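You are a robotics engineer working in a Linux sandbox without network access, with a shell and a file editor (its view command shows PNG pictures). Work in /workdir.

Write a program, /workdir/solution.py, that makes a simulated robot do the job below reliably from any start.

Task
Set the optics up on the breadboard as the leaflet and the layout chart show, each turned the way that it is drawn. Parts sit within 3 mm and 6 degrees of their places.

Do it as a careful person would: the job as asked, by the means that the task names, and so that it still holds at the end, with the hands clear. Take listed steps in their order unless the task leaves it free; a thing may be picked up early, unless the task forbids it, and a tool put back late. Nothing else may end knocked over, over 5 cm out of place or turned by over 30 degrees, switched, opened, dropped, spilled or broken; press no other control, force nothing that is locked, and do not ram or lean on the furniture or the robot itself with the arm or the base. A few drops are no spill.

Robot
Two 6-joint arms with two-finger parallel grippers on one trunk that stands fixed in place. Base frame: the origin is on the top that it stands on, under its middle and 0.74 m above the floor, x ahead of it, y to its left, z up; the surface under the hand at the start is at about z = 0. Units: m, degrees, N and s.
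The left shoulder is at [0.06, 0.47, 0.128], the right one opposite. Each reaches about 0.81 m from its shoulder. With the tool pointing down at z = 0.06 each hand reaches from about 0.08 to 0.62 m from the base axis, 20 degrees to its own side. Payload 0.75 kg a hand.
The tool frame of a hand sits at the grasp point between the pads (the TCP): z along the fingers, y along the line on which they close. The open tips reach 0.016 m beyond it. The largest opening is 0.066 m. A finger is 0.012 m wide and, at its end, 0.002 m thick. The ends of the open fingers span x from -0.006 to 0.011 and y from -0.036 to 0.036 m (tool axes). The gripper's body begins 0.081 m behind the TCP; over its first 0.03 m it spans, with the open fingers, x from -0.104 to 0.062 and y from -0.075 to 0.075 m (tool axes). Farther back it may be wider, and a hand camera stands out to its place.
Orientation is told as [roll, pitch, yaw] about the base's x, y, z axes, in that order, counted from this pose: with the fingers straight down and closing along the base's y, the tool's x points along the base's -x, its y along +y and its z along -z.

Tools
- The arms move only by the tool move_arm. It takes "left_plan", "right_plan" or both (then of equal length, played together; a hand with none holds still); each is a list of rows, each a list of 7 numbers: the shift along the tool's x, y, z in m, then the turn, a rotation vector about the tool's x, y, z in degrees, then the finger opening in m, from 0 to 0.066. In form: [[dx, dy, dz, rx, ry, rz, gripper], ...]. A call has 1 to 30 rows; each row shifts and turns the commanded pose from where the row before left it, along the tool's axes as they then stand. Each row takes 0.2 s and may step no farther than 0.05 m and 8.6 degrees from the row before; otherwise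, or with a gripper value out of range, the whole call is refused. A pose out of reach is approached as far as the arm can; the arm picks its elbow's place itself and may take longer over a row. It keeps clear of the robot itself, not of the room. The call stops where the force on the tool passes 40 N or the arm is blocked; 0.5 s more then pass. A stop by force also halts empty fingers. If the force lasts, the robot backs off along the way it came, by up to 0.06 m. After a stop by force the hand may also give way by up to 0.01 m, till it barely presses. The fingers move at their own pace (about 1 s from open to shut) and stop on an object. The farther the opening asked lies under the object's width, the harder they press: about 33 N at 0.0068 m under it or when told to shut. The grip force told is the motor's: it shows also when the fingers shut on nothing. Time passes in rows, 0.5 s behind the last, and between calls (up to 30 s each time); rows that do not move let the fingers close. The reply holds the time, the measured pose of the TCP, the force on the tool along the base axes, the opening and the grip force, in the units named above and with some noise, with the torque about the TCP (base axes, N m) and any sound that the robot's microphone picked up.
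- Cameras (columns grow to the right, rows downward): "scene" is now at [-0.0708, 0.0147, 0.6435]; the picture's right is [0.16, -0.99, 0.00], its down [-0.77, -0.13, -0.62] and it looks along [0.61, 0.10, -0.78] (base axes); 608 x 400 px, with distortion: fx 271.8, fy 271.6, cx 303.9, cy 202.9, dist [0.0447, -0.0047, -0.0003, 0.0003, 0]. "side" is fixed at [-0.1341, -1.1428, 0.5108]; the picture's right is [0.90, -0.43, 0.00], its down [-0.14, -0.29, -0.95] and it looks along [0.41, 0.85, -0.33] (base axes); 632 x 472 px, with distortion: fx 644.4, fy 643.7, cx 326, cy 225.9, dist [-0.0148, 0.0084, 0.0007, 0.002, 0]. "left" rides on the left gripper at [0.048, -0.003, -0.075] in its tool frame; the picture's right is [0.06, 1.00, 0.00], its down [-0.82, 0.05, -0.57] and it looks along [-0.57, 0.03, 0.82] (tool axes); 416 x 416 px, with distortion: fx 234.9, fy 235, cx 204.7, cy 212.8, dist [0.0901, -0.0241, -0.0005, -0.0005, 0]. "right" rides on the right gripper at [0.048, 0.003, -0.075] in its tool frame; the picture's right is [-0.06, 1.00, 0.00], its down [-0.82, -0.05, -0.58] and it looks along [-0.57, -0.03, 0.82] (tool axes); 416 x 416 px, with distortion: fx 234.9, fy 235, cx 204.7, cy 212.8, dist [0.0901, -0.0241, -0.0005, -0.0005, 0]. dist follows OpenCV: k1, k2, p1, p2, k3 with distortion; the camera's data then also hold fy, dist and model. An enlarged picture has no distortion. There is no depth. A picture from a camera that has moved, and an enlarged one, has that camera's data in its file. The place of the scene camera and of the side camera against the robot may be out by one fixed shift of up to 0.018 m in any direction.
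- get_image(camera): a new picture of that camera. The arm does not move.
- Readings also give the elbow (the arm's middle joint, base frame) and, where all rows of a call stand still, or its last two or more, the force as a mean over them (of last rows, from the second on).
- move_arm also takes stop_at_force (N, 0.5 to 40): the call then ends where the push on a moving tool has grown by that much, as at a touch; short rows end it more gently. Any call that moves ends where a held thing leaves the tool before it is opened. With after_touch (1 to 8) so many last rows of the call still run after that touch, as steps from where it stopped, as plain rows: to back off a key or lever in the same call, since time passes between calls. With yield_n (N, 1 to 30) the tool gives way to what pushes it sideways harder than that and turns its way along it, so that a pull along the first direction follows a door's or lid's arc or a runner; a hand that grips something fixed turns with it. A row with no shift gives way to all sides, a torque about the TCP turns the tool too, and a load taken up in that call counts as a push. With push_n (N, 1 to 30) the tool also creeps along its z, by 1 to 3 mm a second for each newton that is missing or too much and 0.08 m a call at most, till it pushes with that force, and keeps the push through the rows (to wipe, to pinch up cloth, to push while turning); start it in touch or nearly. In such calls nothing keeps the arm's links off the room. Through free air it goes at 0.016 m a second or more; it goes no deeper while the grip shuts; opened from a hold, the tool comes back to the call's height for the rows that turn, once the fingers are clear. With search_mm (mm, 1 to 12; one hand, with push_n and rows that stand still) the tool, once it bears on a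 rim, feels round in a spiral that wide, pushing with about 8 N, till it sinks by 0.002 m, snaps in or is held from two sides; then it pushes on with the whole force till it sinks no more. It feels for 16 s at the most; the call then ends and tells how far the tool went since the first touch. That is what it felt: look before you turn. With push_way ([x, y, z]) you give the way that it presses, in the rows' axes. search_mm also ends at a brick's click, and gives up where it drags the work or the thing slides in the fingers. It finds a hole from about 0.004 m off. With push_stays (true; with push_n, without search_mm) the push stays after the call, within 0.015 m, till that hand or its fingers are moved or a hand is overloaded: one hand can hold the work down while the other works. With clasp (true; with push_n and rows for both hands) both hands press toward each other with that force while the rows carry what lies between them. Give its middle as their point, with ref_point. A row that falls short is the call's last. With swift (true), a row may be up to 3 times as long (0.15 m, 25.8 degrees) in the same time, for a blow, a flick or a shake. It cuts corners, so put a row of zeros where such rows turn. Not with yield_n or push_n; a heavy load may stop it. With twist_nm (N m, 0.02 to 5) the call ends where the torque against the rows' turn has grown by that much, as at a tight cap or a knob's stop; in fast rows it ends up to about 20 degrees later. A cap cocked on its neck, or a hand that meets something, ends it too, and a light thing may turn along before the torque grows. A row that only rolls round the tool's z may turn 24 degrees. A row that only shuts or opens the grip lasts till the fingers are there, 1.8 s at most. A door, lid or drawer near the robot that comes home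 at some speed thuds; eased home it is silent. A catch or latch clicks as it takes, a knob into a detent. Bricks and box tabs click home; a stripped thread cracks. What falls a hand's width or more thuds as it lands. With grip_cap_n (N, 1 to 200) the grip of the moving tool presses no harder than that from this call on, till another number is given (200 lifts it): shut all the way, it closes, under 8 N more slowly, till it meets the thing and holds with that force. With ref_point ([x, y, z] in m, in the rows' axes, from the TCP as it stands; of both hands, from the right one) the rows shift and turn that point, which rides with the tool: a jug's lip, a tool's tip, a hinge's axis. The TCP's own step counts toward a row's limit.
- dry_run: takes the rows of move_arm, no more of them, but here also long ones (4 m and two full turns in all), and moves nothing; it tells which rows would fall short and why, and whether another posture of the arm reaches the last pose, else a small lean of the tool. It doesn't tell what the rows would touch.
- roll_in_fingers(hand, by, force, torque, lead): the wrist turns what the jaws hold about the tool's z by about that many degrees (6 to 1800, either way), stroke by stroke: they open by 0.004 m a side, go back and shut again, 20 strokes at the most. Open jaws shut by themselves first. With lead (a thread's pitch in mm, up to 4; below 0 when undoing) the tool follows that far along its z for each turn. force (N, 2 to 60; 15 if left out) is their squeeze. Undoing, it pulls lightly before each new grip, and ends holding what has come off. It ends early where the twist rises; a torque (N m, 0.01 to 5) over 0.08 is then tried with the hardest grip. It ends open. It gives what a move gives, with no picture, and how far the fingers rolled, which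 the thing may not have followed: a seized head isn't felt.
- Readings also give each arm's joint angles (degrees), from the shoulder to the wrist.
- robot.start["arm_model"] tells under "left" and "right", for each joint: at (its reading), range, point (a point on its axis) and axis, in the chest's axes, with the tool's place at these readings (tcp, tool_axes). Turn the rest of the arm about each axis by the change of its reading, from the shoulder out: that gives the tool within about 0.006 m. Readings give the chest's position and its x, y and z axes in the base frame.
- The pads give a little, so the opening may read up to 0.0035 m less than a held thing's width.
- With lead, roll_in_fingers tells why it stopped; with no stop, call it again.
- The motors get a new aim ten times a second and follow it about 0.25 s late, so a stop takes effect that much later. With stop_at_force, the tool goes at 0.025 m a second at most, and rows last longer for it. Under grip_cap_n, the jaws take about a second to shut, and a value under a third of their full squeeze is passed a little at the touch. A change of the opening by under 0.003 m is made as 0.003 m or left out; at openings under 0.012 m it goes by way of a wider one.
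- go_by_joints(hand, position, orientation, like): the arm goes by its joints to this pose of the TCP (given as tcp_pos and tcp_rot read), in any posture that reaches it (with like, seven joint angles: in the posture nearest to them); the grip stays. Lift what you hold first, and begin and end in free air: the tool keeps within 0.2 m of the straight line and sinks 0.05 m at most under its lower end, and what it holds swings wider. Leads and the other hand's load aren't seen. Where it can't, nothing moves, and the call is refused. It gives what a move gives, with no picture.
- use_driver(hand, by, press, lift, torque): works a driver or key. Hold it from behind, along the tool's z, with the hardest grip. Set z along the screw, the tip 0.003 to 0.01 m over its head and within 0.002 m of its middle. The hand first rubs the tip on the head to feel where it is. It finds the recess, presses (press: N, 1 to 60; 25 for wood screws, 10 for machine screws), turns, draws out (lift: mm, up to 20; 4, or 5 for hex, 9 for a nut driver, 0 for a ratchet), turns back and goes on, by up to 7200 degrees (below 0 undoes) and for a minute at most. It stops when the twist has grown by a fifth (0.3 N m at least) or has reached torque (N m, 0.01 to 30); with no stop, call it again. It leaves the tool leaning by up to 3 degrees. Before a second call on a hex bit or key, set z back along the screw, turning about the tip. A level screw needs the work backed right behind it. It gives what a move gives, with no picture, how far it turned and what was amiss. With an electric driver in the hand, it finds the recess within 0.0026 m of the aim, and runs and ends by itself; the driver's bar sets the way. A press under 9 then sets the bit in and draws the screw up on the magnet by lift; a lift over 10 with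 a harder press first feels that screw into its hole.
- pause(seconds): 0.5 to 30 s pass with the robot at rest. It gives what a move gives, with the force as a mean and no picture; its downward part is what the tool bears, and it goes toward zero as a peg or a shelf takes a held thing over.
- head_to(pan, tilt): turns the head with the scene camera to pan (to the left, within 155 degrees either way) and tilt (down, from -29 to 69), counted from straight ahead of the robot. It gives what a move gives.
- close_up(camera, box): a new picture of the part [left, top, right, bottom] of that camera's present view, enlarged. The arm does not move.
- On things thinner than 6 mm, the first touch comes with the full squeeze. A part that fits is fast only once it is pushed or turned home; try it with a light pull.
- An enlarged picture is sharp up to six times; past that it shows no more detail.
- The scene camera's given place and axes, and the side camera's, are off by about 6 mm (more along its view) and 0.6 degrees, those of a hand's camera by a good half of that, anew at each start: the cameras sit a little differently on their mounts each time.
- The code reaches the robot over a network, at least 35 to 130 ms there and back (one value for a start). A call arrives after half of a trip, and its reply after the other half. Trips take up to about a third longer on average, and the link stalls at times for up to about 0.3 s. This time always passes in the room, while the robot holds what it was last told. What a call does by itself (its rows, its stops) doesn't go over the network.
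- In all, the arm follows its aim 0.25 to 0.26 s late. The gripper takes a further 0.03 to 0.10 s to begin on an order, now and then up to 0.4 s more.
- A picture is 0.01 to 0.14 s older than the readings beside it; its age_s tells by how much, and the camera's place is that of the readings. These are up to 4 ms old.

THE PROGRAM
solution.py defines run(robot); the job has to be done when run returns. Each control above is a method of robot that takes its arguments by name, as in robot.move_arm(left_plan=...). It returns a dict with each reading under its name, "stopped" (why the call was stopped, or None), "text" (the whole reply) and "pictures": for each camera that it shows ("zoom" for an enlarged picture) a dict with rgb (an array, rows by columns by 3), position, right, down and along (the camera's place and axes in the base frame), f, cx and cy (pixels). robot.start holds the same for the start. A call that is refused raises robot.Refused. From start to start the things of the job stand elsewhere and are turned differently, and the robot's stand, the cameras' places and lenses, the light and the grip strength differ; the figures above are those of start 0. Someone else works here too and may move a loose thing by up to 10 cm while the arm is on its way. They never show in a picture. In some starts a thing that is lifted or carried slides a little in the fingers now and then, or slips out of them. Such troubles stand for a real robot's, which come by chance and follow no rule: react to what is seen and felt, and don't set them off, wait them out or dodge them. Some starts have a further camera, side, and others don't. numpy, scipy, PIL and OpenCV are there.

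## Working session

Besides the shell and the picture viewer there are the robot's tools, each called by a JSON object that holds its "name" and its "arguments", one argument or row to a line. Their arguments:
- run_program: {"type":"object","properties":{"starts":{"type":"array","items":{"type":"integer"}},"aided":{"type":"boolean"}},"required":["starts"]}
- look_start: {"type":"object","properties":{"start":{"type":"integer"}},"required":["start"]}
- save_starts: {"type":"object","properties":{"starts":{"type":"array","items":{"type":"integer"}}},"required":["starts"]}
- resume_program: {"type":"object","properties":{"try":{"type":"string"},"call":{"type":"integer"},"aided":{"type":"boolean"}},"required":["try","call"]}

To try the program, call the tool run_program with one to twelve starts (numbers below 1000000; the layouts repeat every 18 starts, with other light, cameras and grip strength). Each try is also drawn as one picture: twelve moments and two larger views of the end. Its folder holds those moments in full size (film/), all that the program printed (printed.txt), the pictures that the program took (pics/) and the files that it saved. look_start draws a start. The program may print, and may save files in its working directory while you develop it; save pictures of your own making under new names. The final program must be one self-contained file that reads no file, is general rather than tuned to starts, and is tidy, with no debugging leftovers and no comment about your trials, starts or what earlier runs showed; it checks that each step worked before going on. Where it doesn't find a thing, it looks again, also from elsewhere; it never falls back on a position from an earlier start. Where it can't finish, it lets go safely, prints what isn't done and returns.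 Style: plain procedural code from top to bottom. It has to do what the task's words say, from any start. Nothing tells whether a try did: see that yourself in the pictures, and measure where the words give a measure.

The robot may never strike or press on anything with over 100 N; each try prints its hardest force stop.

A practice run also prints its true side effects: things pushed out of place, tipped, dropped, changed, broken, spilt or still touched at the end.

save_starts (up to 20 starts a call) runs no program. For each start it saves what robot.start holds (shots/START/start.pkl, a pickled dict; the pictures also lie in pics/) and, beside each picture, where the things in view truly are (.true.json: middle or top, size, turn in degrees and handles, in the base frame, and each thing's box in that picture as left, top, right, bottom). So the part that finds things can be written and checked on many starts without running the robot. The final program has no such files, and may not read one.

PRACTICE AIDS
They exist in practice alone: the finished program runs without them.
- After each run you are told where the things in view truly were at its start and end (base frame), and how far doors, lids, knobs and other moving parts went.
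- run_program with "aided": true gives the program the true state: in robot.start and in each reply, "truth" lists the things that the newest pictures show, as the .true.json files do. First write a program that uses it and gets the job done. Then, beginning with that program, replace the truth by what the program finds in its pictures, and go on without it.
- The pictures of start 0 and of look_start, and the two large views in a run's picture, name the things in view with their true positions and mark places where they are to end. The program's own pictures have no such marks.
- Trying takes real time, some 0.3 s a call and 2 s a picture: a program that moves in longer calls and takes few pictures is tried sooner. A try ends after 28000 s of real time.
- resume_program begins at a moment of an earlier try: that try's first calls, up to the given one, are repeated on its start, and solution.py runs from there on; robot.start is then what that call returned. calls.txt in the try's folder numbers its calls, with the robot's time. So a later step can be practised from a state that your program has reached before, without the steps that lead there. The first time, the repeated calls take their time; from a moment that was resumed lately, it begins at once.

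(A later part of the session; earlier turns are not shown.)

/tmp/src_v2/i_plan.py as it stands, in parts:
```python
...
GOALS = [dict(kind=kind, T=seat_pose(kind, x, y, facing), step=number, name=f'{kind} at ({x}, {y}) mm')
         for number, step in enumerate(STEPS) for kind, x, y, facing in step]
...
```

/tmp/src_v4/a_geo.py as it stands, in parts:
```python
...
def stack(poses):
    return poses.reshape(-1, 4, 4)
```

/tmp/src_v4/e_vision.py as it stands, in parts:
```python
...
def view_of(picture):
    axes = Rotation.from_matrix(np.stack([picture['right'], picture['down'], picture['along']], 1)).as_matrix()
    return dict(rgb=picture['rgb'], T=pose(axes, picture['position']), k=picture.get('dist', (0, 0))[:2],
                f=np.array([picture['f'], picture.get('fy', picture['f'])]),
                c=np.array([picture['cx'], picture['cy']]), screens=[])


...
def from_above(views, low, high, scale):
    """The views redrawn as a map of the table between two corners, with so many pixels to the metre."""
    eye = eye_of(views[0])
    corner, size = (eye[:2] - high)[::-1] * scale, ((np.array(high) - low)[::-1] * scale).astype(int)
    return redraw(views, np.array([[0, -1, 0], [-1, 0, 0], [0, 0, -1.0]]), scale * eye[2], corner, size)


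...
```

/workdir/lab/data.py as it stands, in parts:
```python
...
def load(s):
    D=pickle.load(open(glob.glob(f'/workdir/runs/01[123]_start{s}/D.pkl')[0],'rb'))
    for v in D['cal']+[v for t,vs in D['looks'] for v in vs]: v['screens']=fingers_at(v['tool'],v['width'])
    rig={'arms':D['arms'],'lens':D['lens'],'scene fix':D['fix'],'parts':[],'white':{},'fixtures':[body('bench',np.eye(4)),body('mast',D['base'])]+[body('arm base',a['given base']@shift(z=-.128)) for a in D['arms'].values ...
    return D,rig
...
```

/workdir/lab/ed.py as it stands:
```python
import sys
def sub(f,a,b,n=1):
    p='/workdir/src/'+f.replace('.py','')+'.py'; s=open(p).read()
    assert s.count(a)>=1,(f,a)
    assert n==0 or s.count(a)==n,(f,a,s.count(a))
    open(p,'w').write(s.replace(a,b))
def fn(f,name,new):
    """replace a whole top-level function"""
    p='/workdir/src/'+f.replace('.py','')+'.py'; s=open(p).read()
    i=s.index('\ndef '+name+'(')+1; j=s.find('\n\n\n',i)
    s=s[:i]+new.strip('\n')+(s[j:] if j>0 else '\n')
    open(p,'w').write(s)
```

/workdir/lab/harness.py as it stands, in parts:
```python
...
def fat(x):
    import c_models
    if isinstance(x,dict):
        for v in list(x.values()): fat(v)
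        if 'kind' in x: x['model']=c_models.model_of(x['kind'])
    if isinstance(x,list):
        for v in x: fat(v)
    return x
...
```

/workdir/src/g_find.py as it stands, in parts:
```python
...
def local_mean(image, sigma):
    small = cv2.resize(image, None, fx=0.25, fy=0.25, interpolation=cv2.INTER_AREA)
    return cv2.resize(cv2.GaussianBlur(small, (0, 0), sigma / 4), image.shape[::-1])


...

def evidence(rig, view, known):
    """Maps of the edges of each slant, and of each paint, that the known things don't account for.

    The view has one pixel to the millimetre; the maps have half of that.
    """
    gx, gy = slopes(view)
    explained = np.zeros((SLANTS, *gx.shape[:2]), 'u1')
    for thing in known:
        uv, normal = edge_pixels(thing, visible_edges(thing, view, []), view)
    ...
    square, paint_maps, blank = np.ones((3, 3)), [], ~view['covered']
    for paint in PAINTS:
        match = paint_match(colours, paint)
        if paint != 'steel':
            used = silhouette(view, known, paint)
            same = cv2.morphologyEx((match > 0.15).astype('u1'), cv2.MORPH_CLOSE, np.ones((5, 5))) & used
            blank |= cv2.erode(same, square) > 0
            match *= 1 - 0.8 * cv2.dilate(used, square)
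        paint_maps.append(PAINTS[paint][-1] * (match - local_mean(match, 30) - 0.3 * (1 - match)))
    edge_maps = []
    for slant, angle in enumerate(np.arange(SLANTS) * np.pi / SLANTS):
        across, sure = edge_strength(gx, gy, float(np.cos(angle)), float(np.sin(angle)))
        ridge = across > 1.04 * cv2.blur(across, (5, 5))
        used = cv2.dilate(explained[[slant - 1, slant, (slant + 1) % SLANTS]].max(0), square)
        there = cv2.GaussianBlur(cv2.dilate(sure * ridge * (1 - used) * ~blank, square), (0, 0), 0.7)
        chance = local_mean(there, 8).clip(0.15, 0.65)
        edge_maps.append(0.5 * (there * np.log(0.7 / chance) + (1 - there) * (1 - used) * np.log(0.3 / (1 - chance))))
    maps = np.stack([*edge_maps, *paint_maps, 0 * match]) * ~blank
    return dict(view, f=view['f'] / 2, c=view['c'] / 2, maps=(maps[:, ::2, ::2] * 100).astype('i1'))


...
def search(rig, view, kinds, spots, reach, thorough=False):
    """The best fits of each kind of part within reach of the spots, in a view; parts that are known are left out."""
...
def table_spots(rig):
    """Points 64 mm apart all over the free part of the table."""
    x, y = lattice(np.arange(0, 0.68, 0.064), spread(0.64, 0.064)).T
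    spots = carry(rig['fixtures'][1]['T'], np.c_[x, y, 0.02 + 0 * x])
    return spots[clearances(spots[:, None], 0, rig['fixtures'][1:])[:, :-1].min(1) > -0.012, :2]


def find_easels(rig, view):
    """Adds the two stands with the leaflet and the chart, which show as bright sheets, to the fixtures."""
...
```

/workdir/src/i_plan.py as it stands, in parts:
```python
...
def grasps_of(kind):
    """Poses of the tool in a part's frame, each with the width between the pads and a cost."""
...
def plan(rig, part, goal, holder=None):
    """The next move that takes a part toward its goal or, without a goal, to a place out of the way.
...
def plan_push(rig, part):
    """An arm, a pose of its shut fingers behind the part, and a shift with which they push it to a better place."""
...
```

```bash
cd /workdir; grep -n "^def redraw" -A28 src/e_vision.py; cd lab; cat > mem.py <<'E'
import sys,pickle,time,tracemalloc,glob,resource
from harness import *
import harness
harness.log=lambda *a:None
from j_act import *
import i_plan
i_plan.robot_agrees=lambda *a:True
def meas(name,f):
    tracemalloc.reset_peak();t=time.time();r=f();c,p=tracemalloc.get_traced_memory();print(name,f'now {c/1e6:.0f} peak {p/1e6:.0f} MB {time.time()-t:.1f}s rss {resource.getrusage(0).ru_maxrss/1e3:.0f}',flush=True);return r
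tracemalloc.start()
d='/workdir/runs/032_start208'
rig=meas('load',lambda:fat(pickle.load(open(sorted(glob.glob(d+'/snap*.pkl'))[0],'rb'))))
def pic(n):
    j=json.load(open(n[:-3]+'json'));p=dict(j,rgb=cv2.imread(n)[...,::-1].copy());return p
L=[l.split() for l in open(d+'/calls.txt')]
ns=[int(l[0]) for l in L[9:30] if l[-1]=='close_up']
views=[]
for n in ns:
    f=glob.glob(f'{d}/pics/{n+1:03d}_*.png')
    if f:
        v=view_of(pic(f[0]));views.append(dict(v,T=rig['scene fix']@v['T'],camera='scene',screens=[]))
print(len(views))
view=meas('map',lambda:from_above(views,(-0.45,-0.8),(0.5,0.8),1600))
r2=dict(rig,fixtures=rig['fixtures'][:4],parts=[])
meas('easels',lambda:find_easels(r2,view))
meas('search',lambda:search(r2,view,['iris','mirror'],table_spots(r2),0.032))
for kind in ('mirror','iris','filter','shield','vapour cell'):
    meas('grasps '+kind,lambda:print(len(grasps_of(kind)[0])))
    part=[p for p in rig['parts'] if p['kind']==kind][0];goal=[g for g in GOALS if g['kind']==kind][0]
    meas('plan '+kind,lambda:plan(rig,part,goal))
meas('push',lambda:plan_push(rig,part))
E
export OMP_NUM_THREADS=1 OPENBLAS_NUM_THREADS=1; python mem.py
```

```text
84:def redraw(views, axes, f, corner, size):
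85-    """The views, which share one eye, as a single undistorted picture with other axes, focal length and bounds."""
86-    new = dict(T=pose(axes, eye_of(views[0])), f=np.array([f, f]), c=-np.asarray(corner, float), k=(0, 0),
87-               screens=views[0]['screens'], camera=views[0]['camera'], rgb=np.zeros((size[1], size[0], 3), 'u1'))
88-    u, v = np.meshgrid(np.arange(size[0], dtype='f4'), np.arange(size[1], dtype='f4'))
89-    rays = np.stack([(u + corner[0]) / f, (v + corner[1]) / f, 1 + 0 * u], -1).astype('f4')
90-    depth = np.zeros(u.shape, 'f4')
91-    for view in views:
92-        rows, columns = view['rgb'].shape[:2]
93-        turned = (axes.T @ view['T'][:3, :3]).astype('f4')
94-        shown = inside(view, pixels(view, rays[::16, ::16] @ turned), -60)
95-        if not shown.any():
96-            continue
97-        area = tuple(slice(max(0, 16 * k.min() - 16), 16 * k.max() + 17) for k in np.nonzero(shown))
98-        uv = pixels(view, rays[area] @ turned)
99-        inward = np.minimum(uv, (columns - 1, rows - 1) - uv).min(-1)
100-        blur = 0.4 * view['f'][0] / f
101-        source = cv2.GaussianBlur(view['rgb'], (0, 0), blur) if blur > 0.6 else view['rgb']
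102-        better = inward > depth[area]
103-        new['rgb'][area][better], depth[area][better] = sample(source, uv)[better], inward[better]
104-    return dict(new, covered=depth > 0)
105-
106-
107-def from_above(views, low, high, scale):
108-    """The views redrawn as a map of the table between two corners, with so many pixels to the metre."""
109-    eye = eye_of(views[0])
110-    corner, size = (eye[:2] - high)[::-1] * scale, ((np.array(high) - low)[::-1] * scale).astype(int)
111-    return redraw(views, np.array([[0, -1, 0], [-1, 0, 0], [0, 0, -1.0]]), scale * eye[2], corner, size)
112-
load now 62 peak 270 MB 4.0s rss 374
19
map now 91 peak 290 MB 0.9s rss 404
easels now 185 peak 254 MB 0.9s rss 430
search now 188 peak 774 MB 63.0s rss 931
1340
grasps mirror now 188 peak 214 MB 0.6s rss 931
plan mirror now 188 peak 320 MB 29.0s rss 931
2108
grasps iris now 188 peak 222 MB 0.8s rss 931
plan iris now 189 peak 229 MB 0.6s rss 931
2304
grasps filter now 189 peak 211 MB 0.2s rss 931
plan filter now 189 peak 229 MB 0.4s rss 931
1536
grasps shield now 189 peak 205 MB 0.1s rss 931
plan shield now 189 peak 230 MB 0.4s rss 931
1040
grasps vapour cell now 189 peak 207 MB 0.1s rss 931
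plan vapour cell now 189 peak 211 MB 0.4s rss 931Traceback (most recent call last):
  File "/workdir/lab/mem.py", line 31, in <module>
    meas('push',lambda:plan_push(rig,part))
    ~~~~^^^^^^^^^^^^^^^^^^^^^^^^^^^^^^^^^^^
  File "/workdir/lab/mem.py", line 9, in meas
    tracemalloc.reset_peak();t=time.time();r=f();c,p=tracemalloc.get_traced_memory();print(name,f'now {c/1e6:.0f} peak {p/1e6:.0f} MB {time.time()-t:.1f}s rss {resource.getrusage(0).ru_maxrss/1e3:.0f}',flush=True);return r
                                             ~^^
  File "/workdir/lab/mem.py", line 31, in <lambda>
    meas('push',lambda:plan_push(rig,part))
                       ~~~~~~~~~^^^^^^^^^^
  File "/workdir/src/i_plan.py", line 310, in plan_push
    raise Mishap(f"there is no way to move the {part['kind']}")
d_arm.Mishap: there is no way to move the vapour cell
```

```bash
cd /workdir; cat > /tmp/e.py <<'E'
from ed import *
sub('g_find','''def evidence(rig, view, known):''','''def coarse(scores):
    """A map of scores at half the size, in hundredths."""
    return (100 * scores[::2, ::2]).clip(-127, 127).astype('i1')


def evidence(rig, view, known):''')
sub('g_find',"paint_maps.append(PAINTS[paint][-1] * (match - local_mean(match, 30) - 0.3 * (1 - match)))","paint_maps.append(coarse(PAINTS[paint][-1] * (match - local_mean(match, 30) - 0.3 * (1 - match))))")
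sub('g_find',"""        edge_maps.append(0.5 * (there * np.log(0.7 / chance) + (1 - there) * (1 - used) * np.log(0.3 / (1 - chance))))
    maps = np.stack([*edge_maps, *paint_maps, 0 * match]) * ~blank
    return dict(view, f=view['f'] / 2, c=view['c'] / 2, maps=(maps[:, ::2, ::2] * 100).astype('i1'))
""","""        odds = there * np.log(0.7 / chance) + (1 - there) * (1 - used) * np.log(0.3 / (1 - chance))
        edge_maps.append(coarse(odds / 2))
    maps = np.stack([*edge_maps, *paint_maps, 0 * edge_maps[0]]) * ~blank[::2, ::2]
    return dict(view, f=view['f'] / 2, c=view['c'] / 2, maps=maps)
""")
sub('e_vision',"""    u, v = np.meshgrid(np.arange(size[0], dtype='f4'), np.arange(size[1], dtype='f4'))
    rays = np.stack([(u + corner[0]) / f, (v + corner[1]) / f, 1 + 0 * u], -1).astype('f4')
    depth = np.zeros(u.shape, 'f4')
""","""    rays, depth = np.ones(new['rgb'].shape, 'f4'), np.zeros(new['rgb'].shape[:2], 'f4')
    rays[..., 0], rays[..., 1] = (np.arange(size[0]) + corner[0]) / f, (np.arange(size[1])[:, None] + corner[1]) / f
""")
E
cd lab; PYTHONPATH=. python /tmp/e.py; grep -n "^def slopes" -A22 ../src/e_vision.py; grep -n "^def distance" -B28 -A14 ../src/b_shapes.py; grep -n "^def shadowed" -A18 ../src/b_shapes.py;  export OMP_NUM_THREADS=1 OPENBLAS_NUM_THREADS=1; sed -i "s/^meas('push'.*//; s/for kind in ('mirror',.*/for kind in ():/" mem.py; python mem.py
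```

```text
161:def slopes(view):
162-    """The picture's gradients, on a scale that treats dark and bright things more alike."""
163-    if 'slopes' not in view:
164-        soft = cv2.GaussianBlur(np.sqrt(view['rgb'].astype('f4') + 8) * 16, (0, 0), 0.8)
165-        view['slopes'] = cv2.Sobel(soft, -1, 1, 0, scale=1 / 8), cv2.Sobel(soft, -1, 0, 1, scale=1 / 8)
166-    return view['slopes']
167-
168-
169-def edge_strength(gx, gy, nx, ny):
170-    """The gradient across an edge with this normal, and how surely it is such an edge."""
171-    across = np.sqrt(((gx * nx + gy * ny) ** 2).mean(-1))
172-    surplus = (across - np.sqrt(((gy * nx - gx * ny) ** 2).mean(-1))).clip(0)
173-    return across, surplus ** 2 / (surplus ** 2 + 2.5 ** 2)
174-
175-
176-def find_edges(view, uv, normal, reach):
177-    """How far along each normal the picture has its likeliest edge, and how sure that is."""
178-    offsets = np.arange(-np.ceil(reach) - 1, np.ceil(reach) + 1.1)
179-    line = uv[:, None] + offsets[:, None] * normal[:, None]
180-    gx, gy = [sample(slope, line) for slope in slopes(view)]
181-    across, sure = edge_strength(gx, gy, normal[:, :1, None], normal[:, 1:, None])
182-    middle = across[:, 1:-1]
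183-    sure = sure[:, 1:-1] * ((middle >= across[:, :-2]) & (middle > across[:, 2:]))
67-                right=right[k], sharp=painted | (bend < 0.75), lift=left[k] * painted[:, None] * 0.0015,
68-                weight=(length(end - start) / count / MM)[k])
69-
70-
71-def skin_of(pieces, spacing):
72-    """Points scattered over all faces, each with its normal, its paint and the area that it stands for."""
73-    random = np.random.default_rng(0)
74-    at, normal, paint = np.zeros((0, 3)), np.zeros((0, 3)), np.zeros(0, str)
75-    for piece in pieces:
76-        points = piece['points']
77-        if piece['facing'] is None:
78-            hull = ConvexHull(points)
79-            triangles, facing = points[hull.simplices], hull.equations[:, :3]
80-        else:
81-            triangles = np.stack([points, np.roll(points, 1, 0), 0 * points + points.mean(0)], 1)
82-            facing = np.tile(piece['facing'], (len(points), 1))
83-        area = np.cumsum(length(np.cross(triangles[:, 1] - triangles[:, 0], triangles[:, 2] - triangles[:, 0]))) / 2
84-        k = np.searchsorted(area, np.arange(spacing ** 2 / 2, area[-1], spacing ** 2))
85-        new = np.einsum('ij,ijk->ik', random.dirichlet(np.ones(3), len(k)), triangles[k])
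86-        keep = np.ones(len(at), bool)
87-        if piece['facing'] is not None:
88-            outline = ConvexHull(np.r_[points - 0.002 * piece['facing'], points + 0.002 * piece['facing']])
89-            keep = (at @ outline.equations[:, :3].T + outline.equations[:, 3]).max(1) > 0
90-        at, normal = np.r_[at[keep], new], np.r_[normal[keep], facing[k]]
91-        paint = np.r_[paint[keep], [piece['paint']] * len(k)]
92-    return dict(at=at, normal=normal, paint=paint, weight=(spacing / MM) ** 2)
93-
94-
95:def distance_grid(solids, faces, step):
96-    """Signed distances to the solids on a grid that reaches FAR beyond them."""
97-    corners = np.concatenate(solids)
98-    origin = corners.min(0) - FAR
99-    grid = np.full(np.ceil((corners.max(0) + FAR - origin) / step).astype(int) + 1, FAR, 'f4')
100-    for points, planes in zip(solids, faces):
101-        first = ((points.min(0) - origin) / step).astype(int) - 4
102-        last = ((points.max(0) - origin) / step).astype(int) + 6
103-        x, y, z = np.ix_(*[origin[i] + step * np.arange(first[i], last[i]) for i in range(3)])
104-        block = grid[tuple(map(slice, first, last))]
105-        away = np.full(block.shape, -FAR)
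106-        for a, b, c, d in planes:
107-            np.maximum(away, a * x + b * y + (c * z + d), out=away)
108-        np.minimum(block, away, out=block)
109-    rough = ndimage.distance_transform_edt(grid > step / 2) * step
110-    return dict(grid=np.where(rough > 2.5 * step, rough, grid).clip(None, FAR).astype('f4'), origin=origin, step=step)
111-
112-
113-def build(pieces, spacing=0.002):
114-    """Everything that seeing and planning need to know about a shape."""
115-    solids = [piece['points'] for piece in pieces if piece['facing'] is None]
116-    faces = [np.unique(ConvexHull(points).equations.round(6) + 0.0, axis=0) for points in solids]
117-    corners = np.concatenate(solids)
118-    centre = (corners.min(0) + corners.max(0)) / 2
119-    middles = np.array([points.mean(0) for points in solids])
120-    return dict(pieces=pieces, faces=faces, middles=middles, corners=corners, centre=centre,
121-                radii=np.array([length(points - middle).max() for points, middle in zip(solids, middles)]),
122-                radius=length(corners - centre).max(), edges=edges_of(pieces, spacing),
123-                skin=skin_of(pieces, 1.5 * spacing), **distance_grid(solids, faces, spacing))
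124-
125-
126:def distance(model, points):
127-    """How far points in the model's frame lie outside it, up to FAR."""
128-    cells = (points - model['origin']) / model['step']
129-    within = ((cells > 0) & (cells < np.array(model['grid'].shape) - 1)).all(-1)
130-    away = np.full(within.shape, FAR)
131-    away[within] = ndimage.map_coordinates(model['grid'], cells[within].T, order=1, prefilter=False)
132-    return away
133-
134-
135-def shadowed(model, points, eye):
136-    """Which points the model's solids hide from the eye, all in the model's frame."""
137-    hidden = np.zeros(len(points), bool)
138-    rays, toward = eye - points, eye - model['middles']
139-    near = length(toward) ** 2 - (unit(rays) @ toward.T) ** 2 < model['radii'] ** 2
140-    for i in np.flatnonzero(near.any(0)):
135:def shadowed(model, points, eye):
136-    """Which points the model's solids hide from the eye, all in the model's frame."""
137-    hidden = np.zeros(len(points), bool)
138-    rays, toward = eye - points, eye - model['middles']
139-    near = length(toward) ** 2 - (unit(rays) @ toward.T) ** 2 < model['radii'] ** 2
140-    for i in np.flatnonzero(near.any(0)):
141-        k, planes = np.flatnonzero(near[:, i] & ~hidden), model['faces'][i]
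142-        slope = rays[k] @ planes[:, :3].T + 1e-12
143-        t = -(points[k] @ planes[:, :3].T + planes[:, 3] + 1e-4) / slope
144-        hidden[k] = np.where(slope < 0, t, 0).max(1).clip(0) < np.where(slope > 0, t, 1).min(1).clip(None, 1)
145-    return hidden
load now 62 peak 270 MB 3.7s rss 374
19
map now 91 peak 198 MB 0.8s rss 374
easels now 185 peak 254 MB 0.9s rss 390
search now 188 peak 383 MB 59.4s rss 502
```

```bash
cd /workdir; for r in 032_start201 032_start205 032_start207 030_start8 030_start15 030_start16; do echo == $r; grep -B3 -A3 "not where it was\|isolator has moved" runs/$r/log.txt | grep -v "askew\|SNAP" | cut -c1-150; done; grep -B8 -A3 "did not get" runs/032_start210/log.txt | cut -c1-150;  grep -B42  "does not go in" runs/032_start210/log.txt | grep -v "afar\|bench"| cut -c1-120
```

```text
== 032_start201
[969 1270s] MOVE shield left cost 2.1/1 w41 tilt 15>15 from [-191.8  277.5   -4.2] up1.00 to [-55.   -8.   67.8] up1.00
[972 1278s] look shield share 0.22 score -13
[972 1278s] PRINT Setback: the shield is not where it was.
[997 1299s] exam shield share 0.73 score 142 [-240.8  232.2   13.1    1.     1.   291.7]
== 032_start205
[1102 1272s] look shield share 0.81 score 200
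[1104 1273s] glide [ 0.5  0.8 -1.7 -0.1  0.   0.1]
[1106 1279s] look shield share 0.17 score -25
[1106 1279s] PRINT Setback: the shield is not where it was.
[1132 1299s] exam shield share 0.76 score 189 [ 91.9 490.7  14.6   1.    1.  227.2]
== 032_start207
[298 579s] MOVE isolator left cost 2.6/1 w26 tilt 30>30 from [-219.7  -51.6   -0.1] up1.00 to [100.  100.   69.6] up1.00
[302 591s] look isolator share 0.56 score 149
[302 591s] PRINT Setback: the isolator has moved.
== 030_start8
[1444 1246s] MOVE shield left cost 2.1/1 w41 tilt 15>15 from [-35.  468.8  -0.2] up1.00 to [-55.   -8.   67.8] up1.00
[1447 1253s] look shield share 0.08 score 10
[1447 1253s] PRINT Setback: the shield is not where it was.
[1472 1270s] exam shield share 0.64 score 189 [ 57.1 461.3  15.5   1.    1.  293.1]
== 030_start15
[274 360s] MOVE isolator left cost 2.1/1 w26 tilt 15>15 from [-200.5  -50.6   -0. ] up1.00 to [100.  100.   69.6] up1.00
[277 363s] look isolator share 0.00 score -216
[277 363s] PRINT Setback: the isolator is not where it was.
[302 377s] exam isolator share 0.86 score 251 [-206.1   45.    12.3    1.     1.   226.1]
== 030_start16
[312 370s] MOVE isolator left cost 2.0/1 w26 tilt 0>0 from [-190.2 -141.3   -0.2] up1.00 to [100.  100.   69.6] up1.00
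[315 373s] look isolator share 0.01 score -213
[315 373s] PRINT Setback: the isolator is not where it was.
[340 387s] exam isolator share 0.86 score 256 [-180.  -212.8   13.3    1.     1.   240.5]
[702 961s] askew lens [-0.   0.2  0.2  0.  -0.  -0.1] 0.76 9
[702 961s] askew photodiode [-0.3 -0.1 -0.2 -0.  -0.  -0.2] 0.66 -8
[702 979s] MOVE mirror right cost 5.8/1 w38 tilt 54>45 from [ -34.3 -330.9   24.7] up-0.16 to [ 100. -170.   20.] up1.00
[705 983s] look mirror share 0.68 score 215
[707 984s] glide [-0.1  0.9 -0.6  0.1  0.4  0. ]
[709 985s] look mirror share 0.72 score 237
[710 985s] glide [-0.1 -0.4 -4.9  0.4  0.1 -0.2]
[712 986s] settled [ 1.6 -3.5 -6.2  1.5  1.2 -0.7]
[712 986s] PRINT Setback: the fingers did not get to the mirror.
[712 986s] SNAP
[720 989s] askew iris [ 0.1  0.2 -0.  -0.  -0.  -0. ] 0.64 3
[720 989s] askew half-wave plate [ 0.  -0.3  0.1  0.   0.   0.1] 0.72 6
[323 613s] grip isolator share 0.78 score 290 [-0.  -0.   0.1 -0.  -0.  -0. ] [-0.3 -0.4  0.1 -1.   0.7  0.1] 4
[324 614s] glide [ 1.5  0.   2.7  0.3 -0.1 -0.1]
[327 615s] grip isolator share 0.78 score 291 [-0.  -0.  -0.1 -0.   0.  -0. ] [-0.3 -0.2 -0.1 -0.5  0.7  0. ] -3
[327 615s] sink 10.2 0.7 [-0.02, -0.17] 0
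[328 616s] sink 1.1 1.9 [0.44, -0.22] 0
[329 616s] sink -0.4 1.4 [0.34, 0.13] 2
[330 616s] sink -0.6 1.0 [0.26, 0.08] 3
[331 617s] sink -0.7 1.0 [0.26, 0.08] 5
[332 617s] sink -1.6 1.2 [0.26, 0.18] 6
[333 617s] sink -2.6 1.2 [0.26, 0.18] 8
[334 618s] sink -2.8 1.1 [0.26, 0.16] 9
[335 618s] sink -2.8 1.3 [0.26, 0.2] 10
[336 618s] sink -2.8 1.3 [0.26, 0.2] 12
[337 619s] sink -2.7 1.0 [0.23, 0.15] 13
[338 619s] sink -2.7 1.0 [0.23, 0.15] 15
[339 619s] sink -2.6 1.0 [0.21, 0.17] 16
[343 622s] grip isolator share 0.77 score 265 [-0.  -0.   0.  -0.1  0.   0. ] [-0.3 -0.4  0.1 -0.9  0.7  0.1] -1
[344 622s] glide [ 0.7 -1.5 -6.7 -0.5  0.4 -0.1]
[347 624s] grip isolator share 0.78 score 285 [-0.2  0.1  0.2  0.2  0.5  0.1] [0. 0. 0. 0. 0. 0.] 6
[347 624s] sink 1.8 2.0 [0.02, -0.51] 0
[348 624s] sink 2.4 1.0 [0.19, -0.17] 2
[349 624s] sink 2.6 0.7 [0.19, -0.0] 2
[350 625s] sink 2.3 0.7 [0.05, -0.16] 2
[351 625s] sink 2.6 0.5 [-0.12, 0.05] 2
[352 625s] sink 1.6 1.9 [-0.43, 0.26] 2
[353 626s] sink 1.5 1.1 [-0.3, -0.02] 3
[354 626s] sink 0.7 1.3 [-0.32, -0.14] 7
[355 626s] sink 0.8 1.3 [-0.32, -0.12] 8
[356 627s] sink 0.8 1.2 [-0.3, -0.13] 10
[357 627s] sink 0.6 1.6 [0.14, 0.38] 11
[358 627s] sink -1.6 1.4 [0.3, 0.21] 12
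[359 627s] sink -1.9 1.0 [0.27, 0.06] 14
[360 628s] sink -1.9 1.0 [0.26, 0.08] 15
[361 628s] sink -2.0 1.0 [0.26, 0.05] 17
[362 629s] PRINT Setback: the isolator does not go in.
```

{"name": "run_program", "arguments": {
  "starts": [208,209,13,15,16,12]
}}

```text
start 208: the program ran to its end; ended at 1475 s after 1082 calls; force stops 0; side effects: none; picture: runs/033_start208/film.png
truly, at the start (base frame, m): fibre collimator middle [0.373, -0.325, 0.039], turned 6.0 degrees; half-wave plate middle [0.183, 0.424, 0.049], turned 33.0 degrees; brass iris middle [0.162, 0.073, 0.057], turned 81.0 degrees; silver mirror middle [0.067, 0.2, 0.019], turned -3.0 degrees; silver mirror middle [0.255, -0.074, 0.029], turned -178.0 degrees; silver mirror middle [0.394, 0.448, 0.017], turned 2.0 degrees; quarter-wave plate middle [0.422, -0.037, 0.041], turned 34.0 degrees; focusing lens middle [0.091, 0.091, 0.041], turned 86.0 degrees; red photodiode middle [0.355, 0.548, 0.047], turned 69.0 degrees; beam dump middle [0.279, 0.094, 0.052], turned -93.0 degrees; optical isolator middle [0.193, -0.317, 0.013], turned -46.0 degrees; splitter cube middle [-0.019, 0.258, 0.015], turned 135.0 degrees; vapour cell middle [0.008, -0.262, 0.014], turned 100.0 degrees; magnetic shield middle [0.22, 0.573, 0.017], turned 66.0 degrees; filter block middle [0.23, -0.404, 0.018], turned 91.0 degrees; layout chart middle [0.561, -0.129, 0.133], turned -89.0 degrees
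truly, at the end (base frame, m): fibre collimator middle [0.36, 0.269, 0.06], turned 0.0 degrees; half-wave plate middle [0.36, 0.13, 0.061], turned -2.0 degrees; brass iris middle [0.36, 0.06, 0.065], turned 0.0 degrees; silver mirror middle [0.2, -0.075, 0.062], turned 135.0 degrees; silver mirror middle [0.365, -0.076, 0.062], turned -135.0 degrees; silver mirror middle [0.205, 0.283, 0.062], turned -1.0 degrees; quarter-wave plate middle [0.205, 0.174, 0.061], turned 1.0 degrees; focusing lens middle [0.26, 0.0, 0.061], turned -90.0 degrees; red photodiode middle [0.312, 0.0, 0.067], turned -90.0 degrees; beam dump middle [0.15, 0.0, 0.06], turned 90.0 degrees; optical isolator middle [0.36, 0.2, 0.083], turned -91.0 degrees; splitter cube middle [0.205, 0.0, 0.083], turned 90.0 degrees; vapour cell middle [0.205, 0.092, 0.083], turned 90.0 degrees; magnetic shield middle [0.205, 0.092, 0.085], turned -90.0 degrees; filter block middle [0.205, 0.224, 0.083], turned 0.0 degrees; leaflet middle [0.524, 0.363, 0.133], turned -81.0 degrees
Setback: the left arm fell short.
Setback: the isolator is not where it was.
All parts are set up as the chart shows.

start 209: the program ran to its end; ended at 1589 s after 1121 calls; force stops 31, the hardest at 54 N; side effects: none; picture: runs/033_start209/film.png
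truly, at the start (base frame, m): fibre collimator middle [0.427, -0.028, 0.052], turned 84.0 degrees; half-wave plate middle [0.457, 0.262, 0.049], turned -166.0 degrees; brass iris middle [0.24, -0.122, 0.057], turned -166.0 degrees; silver mirror middle [0.38, 0.392, 0.019], turned 8.0 degrees; silver mirror middle [0.537, -0.153, 0.016], turned 163.0 degrees; silver mirror middle [0.362, 0.049, 0.029], turned 59.0 degrees; quarter-wave plate middle [0.382, -0.121, 0.053], turned 117.0 degrees; focusing lens middle [0.178, 0.329, 0.041], turned 23.0 degrees; red photodiode middle [0.517, 0.213, 0.047], turned 55.0 degrees; beam dump middle [0.537, -0.343, 0.039], turned 78.0 degrees; optical isolator middle [0.298, -0.503, 0.013], turned 164.0 degrees; splitter cube middle [0.474, 0.373, 0.015], turned -83.0 degrees; vapour cell middle [0.423, -0.474, 0.014], turned 8.0 degrees; magnetic shield middle [0.138, 0.138, 0.017], turned 81.0 degrees; filter block middle [0.524, -0.254, 0.018], turned 52.0 degrees; layout chart middle [0.671, -0.275, 0.133], turned -90.0 degrees
truly, at the end (base frame, m): 
ter the stop); the commanded pose is now the measured one.
Setback: the left arm stopped in row 3 (left hand): the force on the tool passed its limit at 47 N (the readings are from after the stop); the commanded pose is now the measured one.
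Setback: the left arm stopped in row 4 (left hand): the arm was blocked (hand on something outside); the commanded pose is now the measured one.
Setback: the left arm stopped in row 3 (left hand): the force on the tool passed its limit at 46 N (the readings are from after the stop); the commanded pose is now the measured one.
Setback: the left arm stopped in row 4 (left hand): the force on the tool passed its limit at 41 N (the readings are from after the stop); the commanded pose is now the measured one.
Setback: the left arm stopped in row 4 (left hand): the force on the tool passed its limit at 43 N (the readings are from after the stop); the commanded pose is now the measured one.
Setback: the left arm stopped in row 3 (left hand): the force on the tool passed its limit at 46 N (the readings are from after the stop); the commanded pose is now the measured one.
Setback: the left arm stopped in row 5 (left hand): the arm was blocked (hand on something outside); the commanded pose is now the measured one.
Setback: the left arm stopped in row 3 (left hand): the force on the tool passed its limit at 48 N (the readings are from after the stop); the commanded pose is now the measured one.
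Setback: the left arm stopped in row 3 (left hand): the force on the tool passed its limit at 46 N (the readings are from after the stop); the commanded pose is now the measured one.
Setback: the left arm stopped in row 3 (left hand): the force on the tool passed its limit at 46 N (the readings are from after the stop); the commanded pose is now the measured one.
Setback: the left arm stopped in row 4 (left hand): the arm was blocked (hand on something outside); the commanded pose is now the measured one.
Setback: the left arm stopped in row 3 (left hand): the force on the tool passed its limit at 44 N (the readings are from after the stop); the commanded pose is now the measured one.
Setback: the left arm stopped in row 3 (left hand): the force on the tool passed its limit at 49 N (the readings are from after the stop); the commanded pose is now the measured one.
Not done: filter at (-55, 125) mm; mirror at (-55, 175) mm; vapour cell at (-55, -8) mm; beam dump at (-112, -100) mm; splitter cube at (-55, -100) mm; shield at (-55, -8) mm.

start 13: the program ran to its end; ended at 1492 s after 1193 calls; force stops 0; side effects: none; picture: runs/033_start13/film.png
truly, at the start (base frame, m): fibre collimator middle [0.092, -0.33, 0.039], turned 116.0 degrees; half-wave plate middle [0.241, 0.244, 0.053], turned -76.0 degrees; brass iris middle [0.442, -0.148, 0.045], turned -109.0 degrees; silver mirror middle [0.328, 0.329, 0.017], turned -91.0 degrees; silver mirror middle [0.436, -0.265, 0.019], turned 156.0 degrees; silver mirror middle [0.305, 0.134, 0.029], turned 137.0 degrees; quarter-wave plate middle [0.339, 0.015, 0.053], turned -28.0 degrees; focusing lens middle [0.137, 0.154, 0.053], turned -137.0 degrees; red photodiode middle [0.111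, 0.067, 0.047], turned 157.0 degrees; beam dump middle [0.259, -0.156, 0.047], turned -136.0 degrees; optical isolator middle [0.11, -0.144, 0.013], turned -2.0 degrees; splitter cube middle [0.433, 0.358, 0.015], turned 142.0 degrees; vapour cell middle [0.295, -0.346, 0.014], turned 95.0 degrees; magnetic shield middle [0.249, 0.607, 0.017], turned 170.0 degrees; filter block middle [0.424, -0.054, 0.018], turned 89.0 degrees; layout chart middle [0.569, -0.125, 0.133], turned -90.0 degrees
truly, at the end (base frame, m): fibre collimator middle [0.36, 0.269, 0.06], turned -1.0 degrees; half-wave plate middle [0.36, 0.13, 0.061], turned 0.0 degrees; brass iris middle [0.36, 0.06, 0.065], turned 0.0 degrees; silver mirror middle [0.2, -0.075, 0.062], turned 134.0 degrees; silver mirror middle [0.365, -0.076, 0.062], turned -135.0 degrees; silver mirror middle [0.205, 0.282, 0.062], turned 1.0 degrees; quarter-wave plate middle [0.205, 0.174, 0.061], turned 0.0 degrees; focusing lens middle [0.26, 0.0, 0.061], turned 90.0 degrees; red photodiode middle [0.311, 0.0, 0.067], turned -90.0 degrees; beam dump middle [0.15, 0.0, 0.06], turned 90.0 degrees; optical isolator middle [0.36, 0.2, 0.083], turned -90.0 degrees; splitter cube middle [0.205, 0.001, 0.083], turned -90.0 degrees; vapour cell middle [0.205, 0.093, 0.083], turned -90.0 degrees; magnetic shield middle [0.205, 0.092, 0.085], turned -90.0 degrees; filter block middle [0.205, 0.224, 0.083], turned 180.0 degrees; leaflet middle [0.569, 0.325, 0.133], turned -90.0 degrees
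Setback: the right arm stopped in row 4 (right hand): the held thing left the tool; the commanded pose is now the measured one.
Setback: the fibre collimator has slipped out of the fingers.
All parts are set up as the chart shows.

start 15: the program ran to its end; ended at 1548 s after 1121 calls; force stops 0; side effects: none; picture: runs/033_start15/film.png
truly, at the start (base frame, m): fibre collimator middle [0.322, -0.362, 0.047], turned -177.0 degrees; half-wave plate middle [0.485, 0.199, 0.041], turned 54.0 degrees; brass iris middle [0.338, -0.167, 0.022], turned 175.0 degrees; silver mirror middle [0.302, 0.025, 0.029], turned 152.0 degrees; silver mirror middle [0.372, -0.061, 0.029], turned -111.0 degrees; silver mirror middle [0.217, 0.232, 0.017], turned -89.0 degrees; quarter-wave plate middle [0.481, -0.428, 0.041], turned -96.0 degrees; focusing lens middle [0.207, 0.043, 0.053], turned -159.0 degrees; red photodiode middle [0.284, 0.491, 0.047], turned -103.0 degrees; beam dump middle [0.397, -0.489, 0.039], turned -36.0 degrees; optical isolator middle [0.276, -0.455, 0.013], turned 40.0 degrees; splitter cube middle [0.106, 0.317, 0.015], turned 140.0 degrees; vapour cell middle [0.121, -0.283, 0.014], turned 33.0 degrees; magnetic shield middle [0.128, 0.171, 0.017], turned -130.0 degrees; filter block middle [0.477, -0.295, 0.018], turned 62.0 degrees; layout chart middle [0.616, -0.24, 0.133], turned -90.0 degrees
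truly, at the end (base frame, m): fibre collimator middle [0.41, 0.169, 0.06], turned 0.0 degrees; half-wave plate middle [0.41, 0.03, 0.061], turned 3.0 degrees; brass iris middle [0.41, -0.04, 0.065], turned 1.0 degrees; silver mirror middle [0.25, -0.175, 0.062], turned 135.0 degrees; silver mirror middle [0.415, -0.176, 0.062], turned -135.0 degrees; silver mirror middle [0.255, 0.182, 0.062], turned 0.0 degrees; quarter-wave plate middle [0.255, 0.074, 0.061], turned 0.0 degrees; focusing lens middle [0.31, -0.1, 0.061], turned 90.0 degrees; red photodiode middle [0.362, -0.1, 0.067], turned -90.0 degrees; beam dump middle [0.2, -0.1, 0.06], turned 90.0 degrees; optical isolator middle [0.41, 0.1, 0.083], turned -90.0 degrees; splitter cube middle [0.255, -0.1, 0.083], turned -90.0 degrees; vapour cell middle [0.255, -0.008, 0.083], turned 90.0 degrees; magnetic shield middle [0.255, -0.008, 0.085], turned -90.0 degrees; filter block middle [0.255, 0.124, 0.083], turned -180.0 degrees
Setback: the left arm stopped in row 18 (left hand): the held thing left the tool; the commanded pose is now the measured one.
Setback: the mirror has slipped out of the fingers.
Setback: the left arm stopped in row 18 (left hand): the held thing left the tool; the commanded pose is now the measured one.
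Setback: the mirror has slipped out of the fingers.
Setback: the left arm stopped in row 8 (left hand): the held thing left the tool; the commanded pose is now the measured one.
Setback: the mirror has slipped out of the fingers.
All parts are set up as the chart shows.

start 16: the program ran to its end; ended at 1629 s after 1218 calls; force stops 0; side effects: none; picture: runs/033_start16/film.png
truly, at the start (base frame, m): fibre collimator middle [0.311, -0.337, 0.039], turned -1.0 degrees; half-wave plate middle [0.34, 0.317, 0.041], turned 105.0 degrees; brass iris middle [0.279, -0.274, 0.045], turned 170.0 degrees; silver mirror middle [0.369, 0.407, 0.024], turned 109.0 degrees; silver mirror middle [0.294, -0.478, 0.019], turned 21.0 degrees; silver mirror middle [0.484, 0.459, 0.019], turned 47.0 degrees; quarter-wave plate middle [0.433, -0.025, 0.053], turned 89.0 degrees; focusing lens middle [0.241, 0.587, 0.041], turned -124.0 degrees; red photodiode middle [0.444, 0.08, 0.059], turned 2.0 degrees; beam dump middle [0.464, -0.402, 0.039], turned -142.0 degrees; optical isolator middle [0.058, -0.245, 0.013], turned 137.0 degrees; splitter cube middle [0.11, 0.621, 0.015], turned -93.0 degrees; vapour cell middle [0.056, -0.111, 0.014], turned 11.0 degrees; magnetic shield middle [0.357, 0.562, 0.017], turned 54.0 degrees; filter block middle [0.055, -0.338, 0.018], turned -43.0 degrees; layout chart middle [0.608, -0.133, 0.133], turned -88.0 degrees
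truly, at the end (base frame, m): fibre collimator middle [0.41, 0.269, 0.06], turned 0.0 degrees; half-wave plate middle [0.41, 0.13, 0.061], turned 179.0 degrees; brass iris middle [0.41, 0.061, 0.065], turned 0.0 degrees; silver mirror middle [0.255, 0.283, 0.062], turned 0.0 degrees; silver mirror middle [0.415, -0.076, 0.062], turned -135.0 degrees; silver mirror middle [0.25, -0.075, 0.062], turned 135.0 degrees; quarter-wave plate middle [0.255, 0.174, 0.061], turned -180.0 degrees; focusing lens middle [0.31, 0.0, 0.061], turned 90.0 degrees; red photodiode middle [0.361, 0.0, 0.067], turned -90.0 degrees; beam dump middle [0.199, 0.0, 0.06], turned 90.0 degrees; optical isolator middle [0.41, 0.201, 0.083], turned -90.0 degrees; splitter cube middle [0.255, 0.0, 0.083], turned -90.0 degrees; vapour cell middle [0.255, 0.092, 0.083], turned -90.0 degrees; magnetic shield middle [0.255, 0.093, 0.085], turned -90.0 degrees; filter block middle [0.255, 0.224, 0.083], turned 0.0 degrees; leaflet middle [0.603, 0.346, 0.133], turned -90.0 degrees
Setback: the right arm stopped in row 6 (right hand): the held thing left the tool; the commanded pose is now the measured one.
Setback: the fibre collimator has slipped out of the fingers.
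Setback: the left arm stopped in row 6 (left hand): the held thing left the tool; the commanded pose is now the measured one.
Setback: the mirror has slipped out of the fingers.
Setback: the splitter cube is not where it was.
All parts are set up as the chart shows.

start 12: the program ran to its end; ended at 1482 s after 1187 calls; force stops 0; side effects: none; picture: runs/033_start12/film.png
truly, at the start (base frame, m): fibre collimator middle [0.397, -0.186, 0.052], turned 105.0 degrees; half-wave plate middle [0.187, 0.061, 0.041], turned -18.0 degrees; brass iris middle [0.474, -0.458, 0.045], turned 20.0 degrees; silver mirror middle [0.484, 0.214, 0.026], turned 118.0 degrees; silver mirror middle [0.297, -0.301, 0.024], turned -136.0 degrees; silver mirror middle [0.26, 0.349, 0.024], turned 65.0 degrees; quarter-wave plate middle [0.348, -0.069, 0.053], turned 28.0 degrees; focusing lens middle [0.346, 0.12, 0.053], turned 131.0 degrees; red photodiode middle [0.383, 0.005, 0.025], turned 92.0 degrees; beam dump middle [0.423, -0.038, 0.052], turned 83.0 degrees; optical isolator middle [0.128, -0.285, 0.013], turned 101.0 degrees; splitter cube middle [0.175, 0.276, 0.015], turned -117.0 degrees; vapour cell middle [0.212, -0.396, 0.014], turned -12.0 degrees; magnetic shield middle [0.092, 0.276, 0.017], turned -12.0 degrees; filter block middle [0.252, -0.475, 0.018], turned -46.0 degrees; leaflet middle [0.644, 0.296, 0.133], turned -85.0 degrees
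truly, at the end (base frame, m): fibre collimator middle [0.46, 0.17, 0.06], turned -1.0 degrees; half-wave plate middle [0.46, 0.03, 0.061], turned 0.0 degrees; brass iris middle [0.46, -0.04, 0.065], turned 0.0 degrees; silver mirror middle [0.305, 0.183, 0.062], turned 0.0 degrees; silver mirror middle [0.466, -0.176, 0.062], turned -135.0 degrees; silver mirror middle [0.3, -0.175, 0.062], turned 135.0 degrees; quarter-wave plate middle [0.305, 0.074, 0.061], turned -1.0 degrees; focusing lens middle [0.36, -0.1, 0.061], turned 89.0 degrees; red photodiode middle [0.412, -0.1, 0.067], turned -90.0 degrees; beam dump middle [0.25, -0.1, 0.06], turned 89.0 degrees; optical isolator middle [0.46, 0.1, 0.083], turned -91.0 degrees; splitter cube middle [0.305, -0.1, 0.083], turned -90.0 degrees; vapour cell middle [0.305, -0.008, 0.083], turned -90.0 degrees; magnetic shield middle [0.305, -0.007, 0.085], turned 90.0 degrees; filter block middle [0.305, 0.124, 0.083], turned -180.0 degrees
Setback: the photodiode has moved.
All parts are set up as the chart shows.
```

```bash
cd /workdir; n=$(grep -n "passed its limit\|was blocked" runs/033_start209/log.txt | head -1 | cut -d: -f1); sed -n "$((n-26)),$((n+14))p" runs/033_start209/log.txt | grep -v askew | cut -c1-210
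```

```text
[1025 1237s] sink 2.7 1.2 [-0.14, 0.28] 0
[1026 1238s] sink 1.9 0.2 [-0.02, 0.04] 0
[1027 1238s] sink 1.7 0.1 [-0.02, -0.03] 4
[1028 1239s] sink -8.2 1.6 [0.28, -0.3] 7
[1034 1250s] look filter share 0.69 score 67
[1034 1250s] handsaw [-20.9  -1.5 -52.2  -3.1  -8.6  -0.5]
[1034 1250s] bench bench share 0.59 score 0 [-0.9  0.1  0.1  0.   0.   0. ]
[1037 1253s] placed [-21.2  -2.3 -52.2  -2.9  -8.3  -0.3]
[1037 1253s] SNAP
[1042 1255s] change quarter-wave plate 0.052
[1042 1256s] MOVE filter left cost 2.5/1 w36 tilt 7>15 from [-52.7 103.8  12.6] up0.99 to [-55.  125.   64.8] up1.00
[1045 1258s] look filter share 0.58 score 39
[1047 1258s] glide [ 2.  -0.7 -2.2  0.1 -0.1 -0.4]
[1049 1259s] look filter share 0.49 score 62
[1050 1260s] glide [ 0.2 -0.6  1.1  0.1  0.5  0.1]
[1050 1260s] settled [ 0.2 -0.6  1.1  0.1  0.5  0.1]
[1051 1260s] shut 0.0014
[1053 1261s] TEXT move_arm stopped in row 3 (left hand): the force on the tool passed its limit at 48 N (the readings are from after the stop); the commanded pose is now the measured one stopped in row 3 (left 
[1053 1261s] PRINT Setback: the left arm stopped in row 3 (left hand): the force on the tool passed its limit at 48 N (the readings are from after the stop); the commanded pose is now the measured one.
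[1054 1262s] CARRY filter left cost 2.1/1 w37 tilt 12>15 from [-52.7 101.4  16. ] up1.00 to [-55.  125.   64.8] up1.00
[1055 1262s] TEXT move_arm stopped in row 3 (left hand): the force on the tool passed its limit at 44 N (the readings are from after the stop); the commanded pose is now the measured one stopped in row 3 (left 
[1055 1262s] PRINT Setback: the left arm stopped in row 3 (left hand): the force on the tool passed its limit at 44 N (the readings are from after the stop); the commanded pose is now the measured one.
[1056 1263s] CARRY filter left cost 4.1/2 w37 tilt 12>15 from [-52.7 101.4  16. ] up1.00 to [-220.   60.    0.] up1.00
[1057 1264s] TEXT move_arm stopped in row 3 (left hand): the force on the tool passed its limit at 47 N (the readings are from after the stop); the commanded pose is now the measured one stopped in row 3 (left 
[1057 1264s] PRINT Setback: the left arm stopped in row 3 (left hand): the force on the tool passed its limit at 47 N (the readings are from after the stop); the commanded pose is now the measured one.
[1058 1265s] CARRY filter left cost 4.1/2 w38 tilt 12>15 from [-52.7 101.4  16. ] up1.00 to [-220.   60.    0.] up1.00
[1059 1266s] TEXT move_arm stopped in row 5 (left hand): the force on the tool passed its limit at 54 N (the readings are from after the stop); the commanded pose is now the measured one stopped in row 5 (left 
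[1059 1266s] PRINT Setback: the left arm stopped in row 5 (left hand): the force on the tool passed its limit at 54 N (the readings are from after the stop); the commanded pose is now the measured one.
[1061 1269s] TEXT move_arm stopped in row 3 (left hand): the force on the tool passed its limit at 40 N (the readings are from after the stop); the commanded pose is now the measured one stopped in row 3 (left 
[1061 1269s] PRINT Setback: the left arm stopped in row 3 (left hand): the force on the tool passed its limit at 40 N (the readings are from after the stop); the commanded pose is now the measured one.
[1063 1271s] TEXT move_arm stopped in row 3 (left hand): the force on the tool passed its limit at 40 N (the readings are from after the stop); the commanded pose is now the measured one stopped in row 3 (left 
[1063 1271s] PRINT Setback: the left arm stopped in row 3 (left hand): the force on the tool passed its limit at 40 N (the readings are from after the stop); the commanded pose is now the measured one.
```

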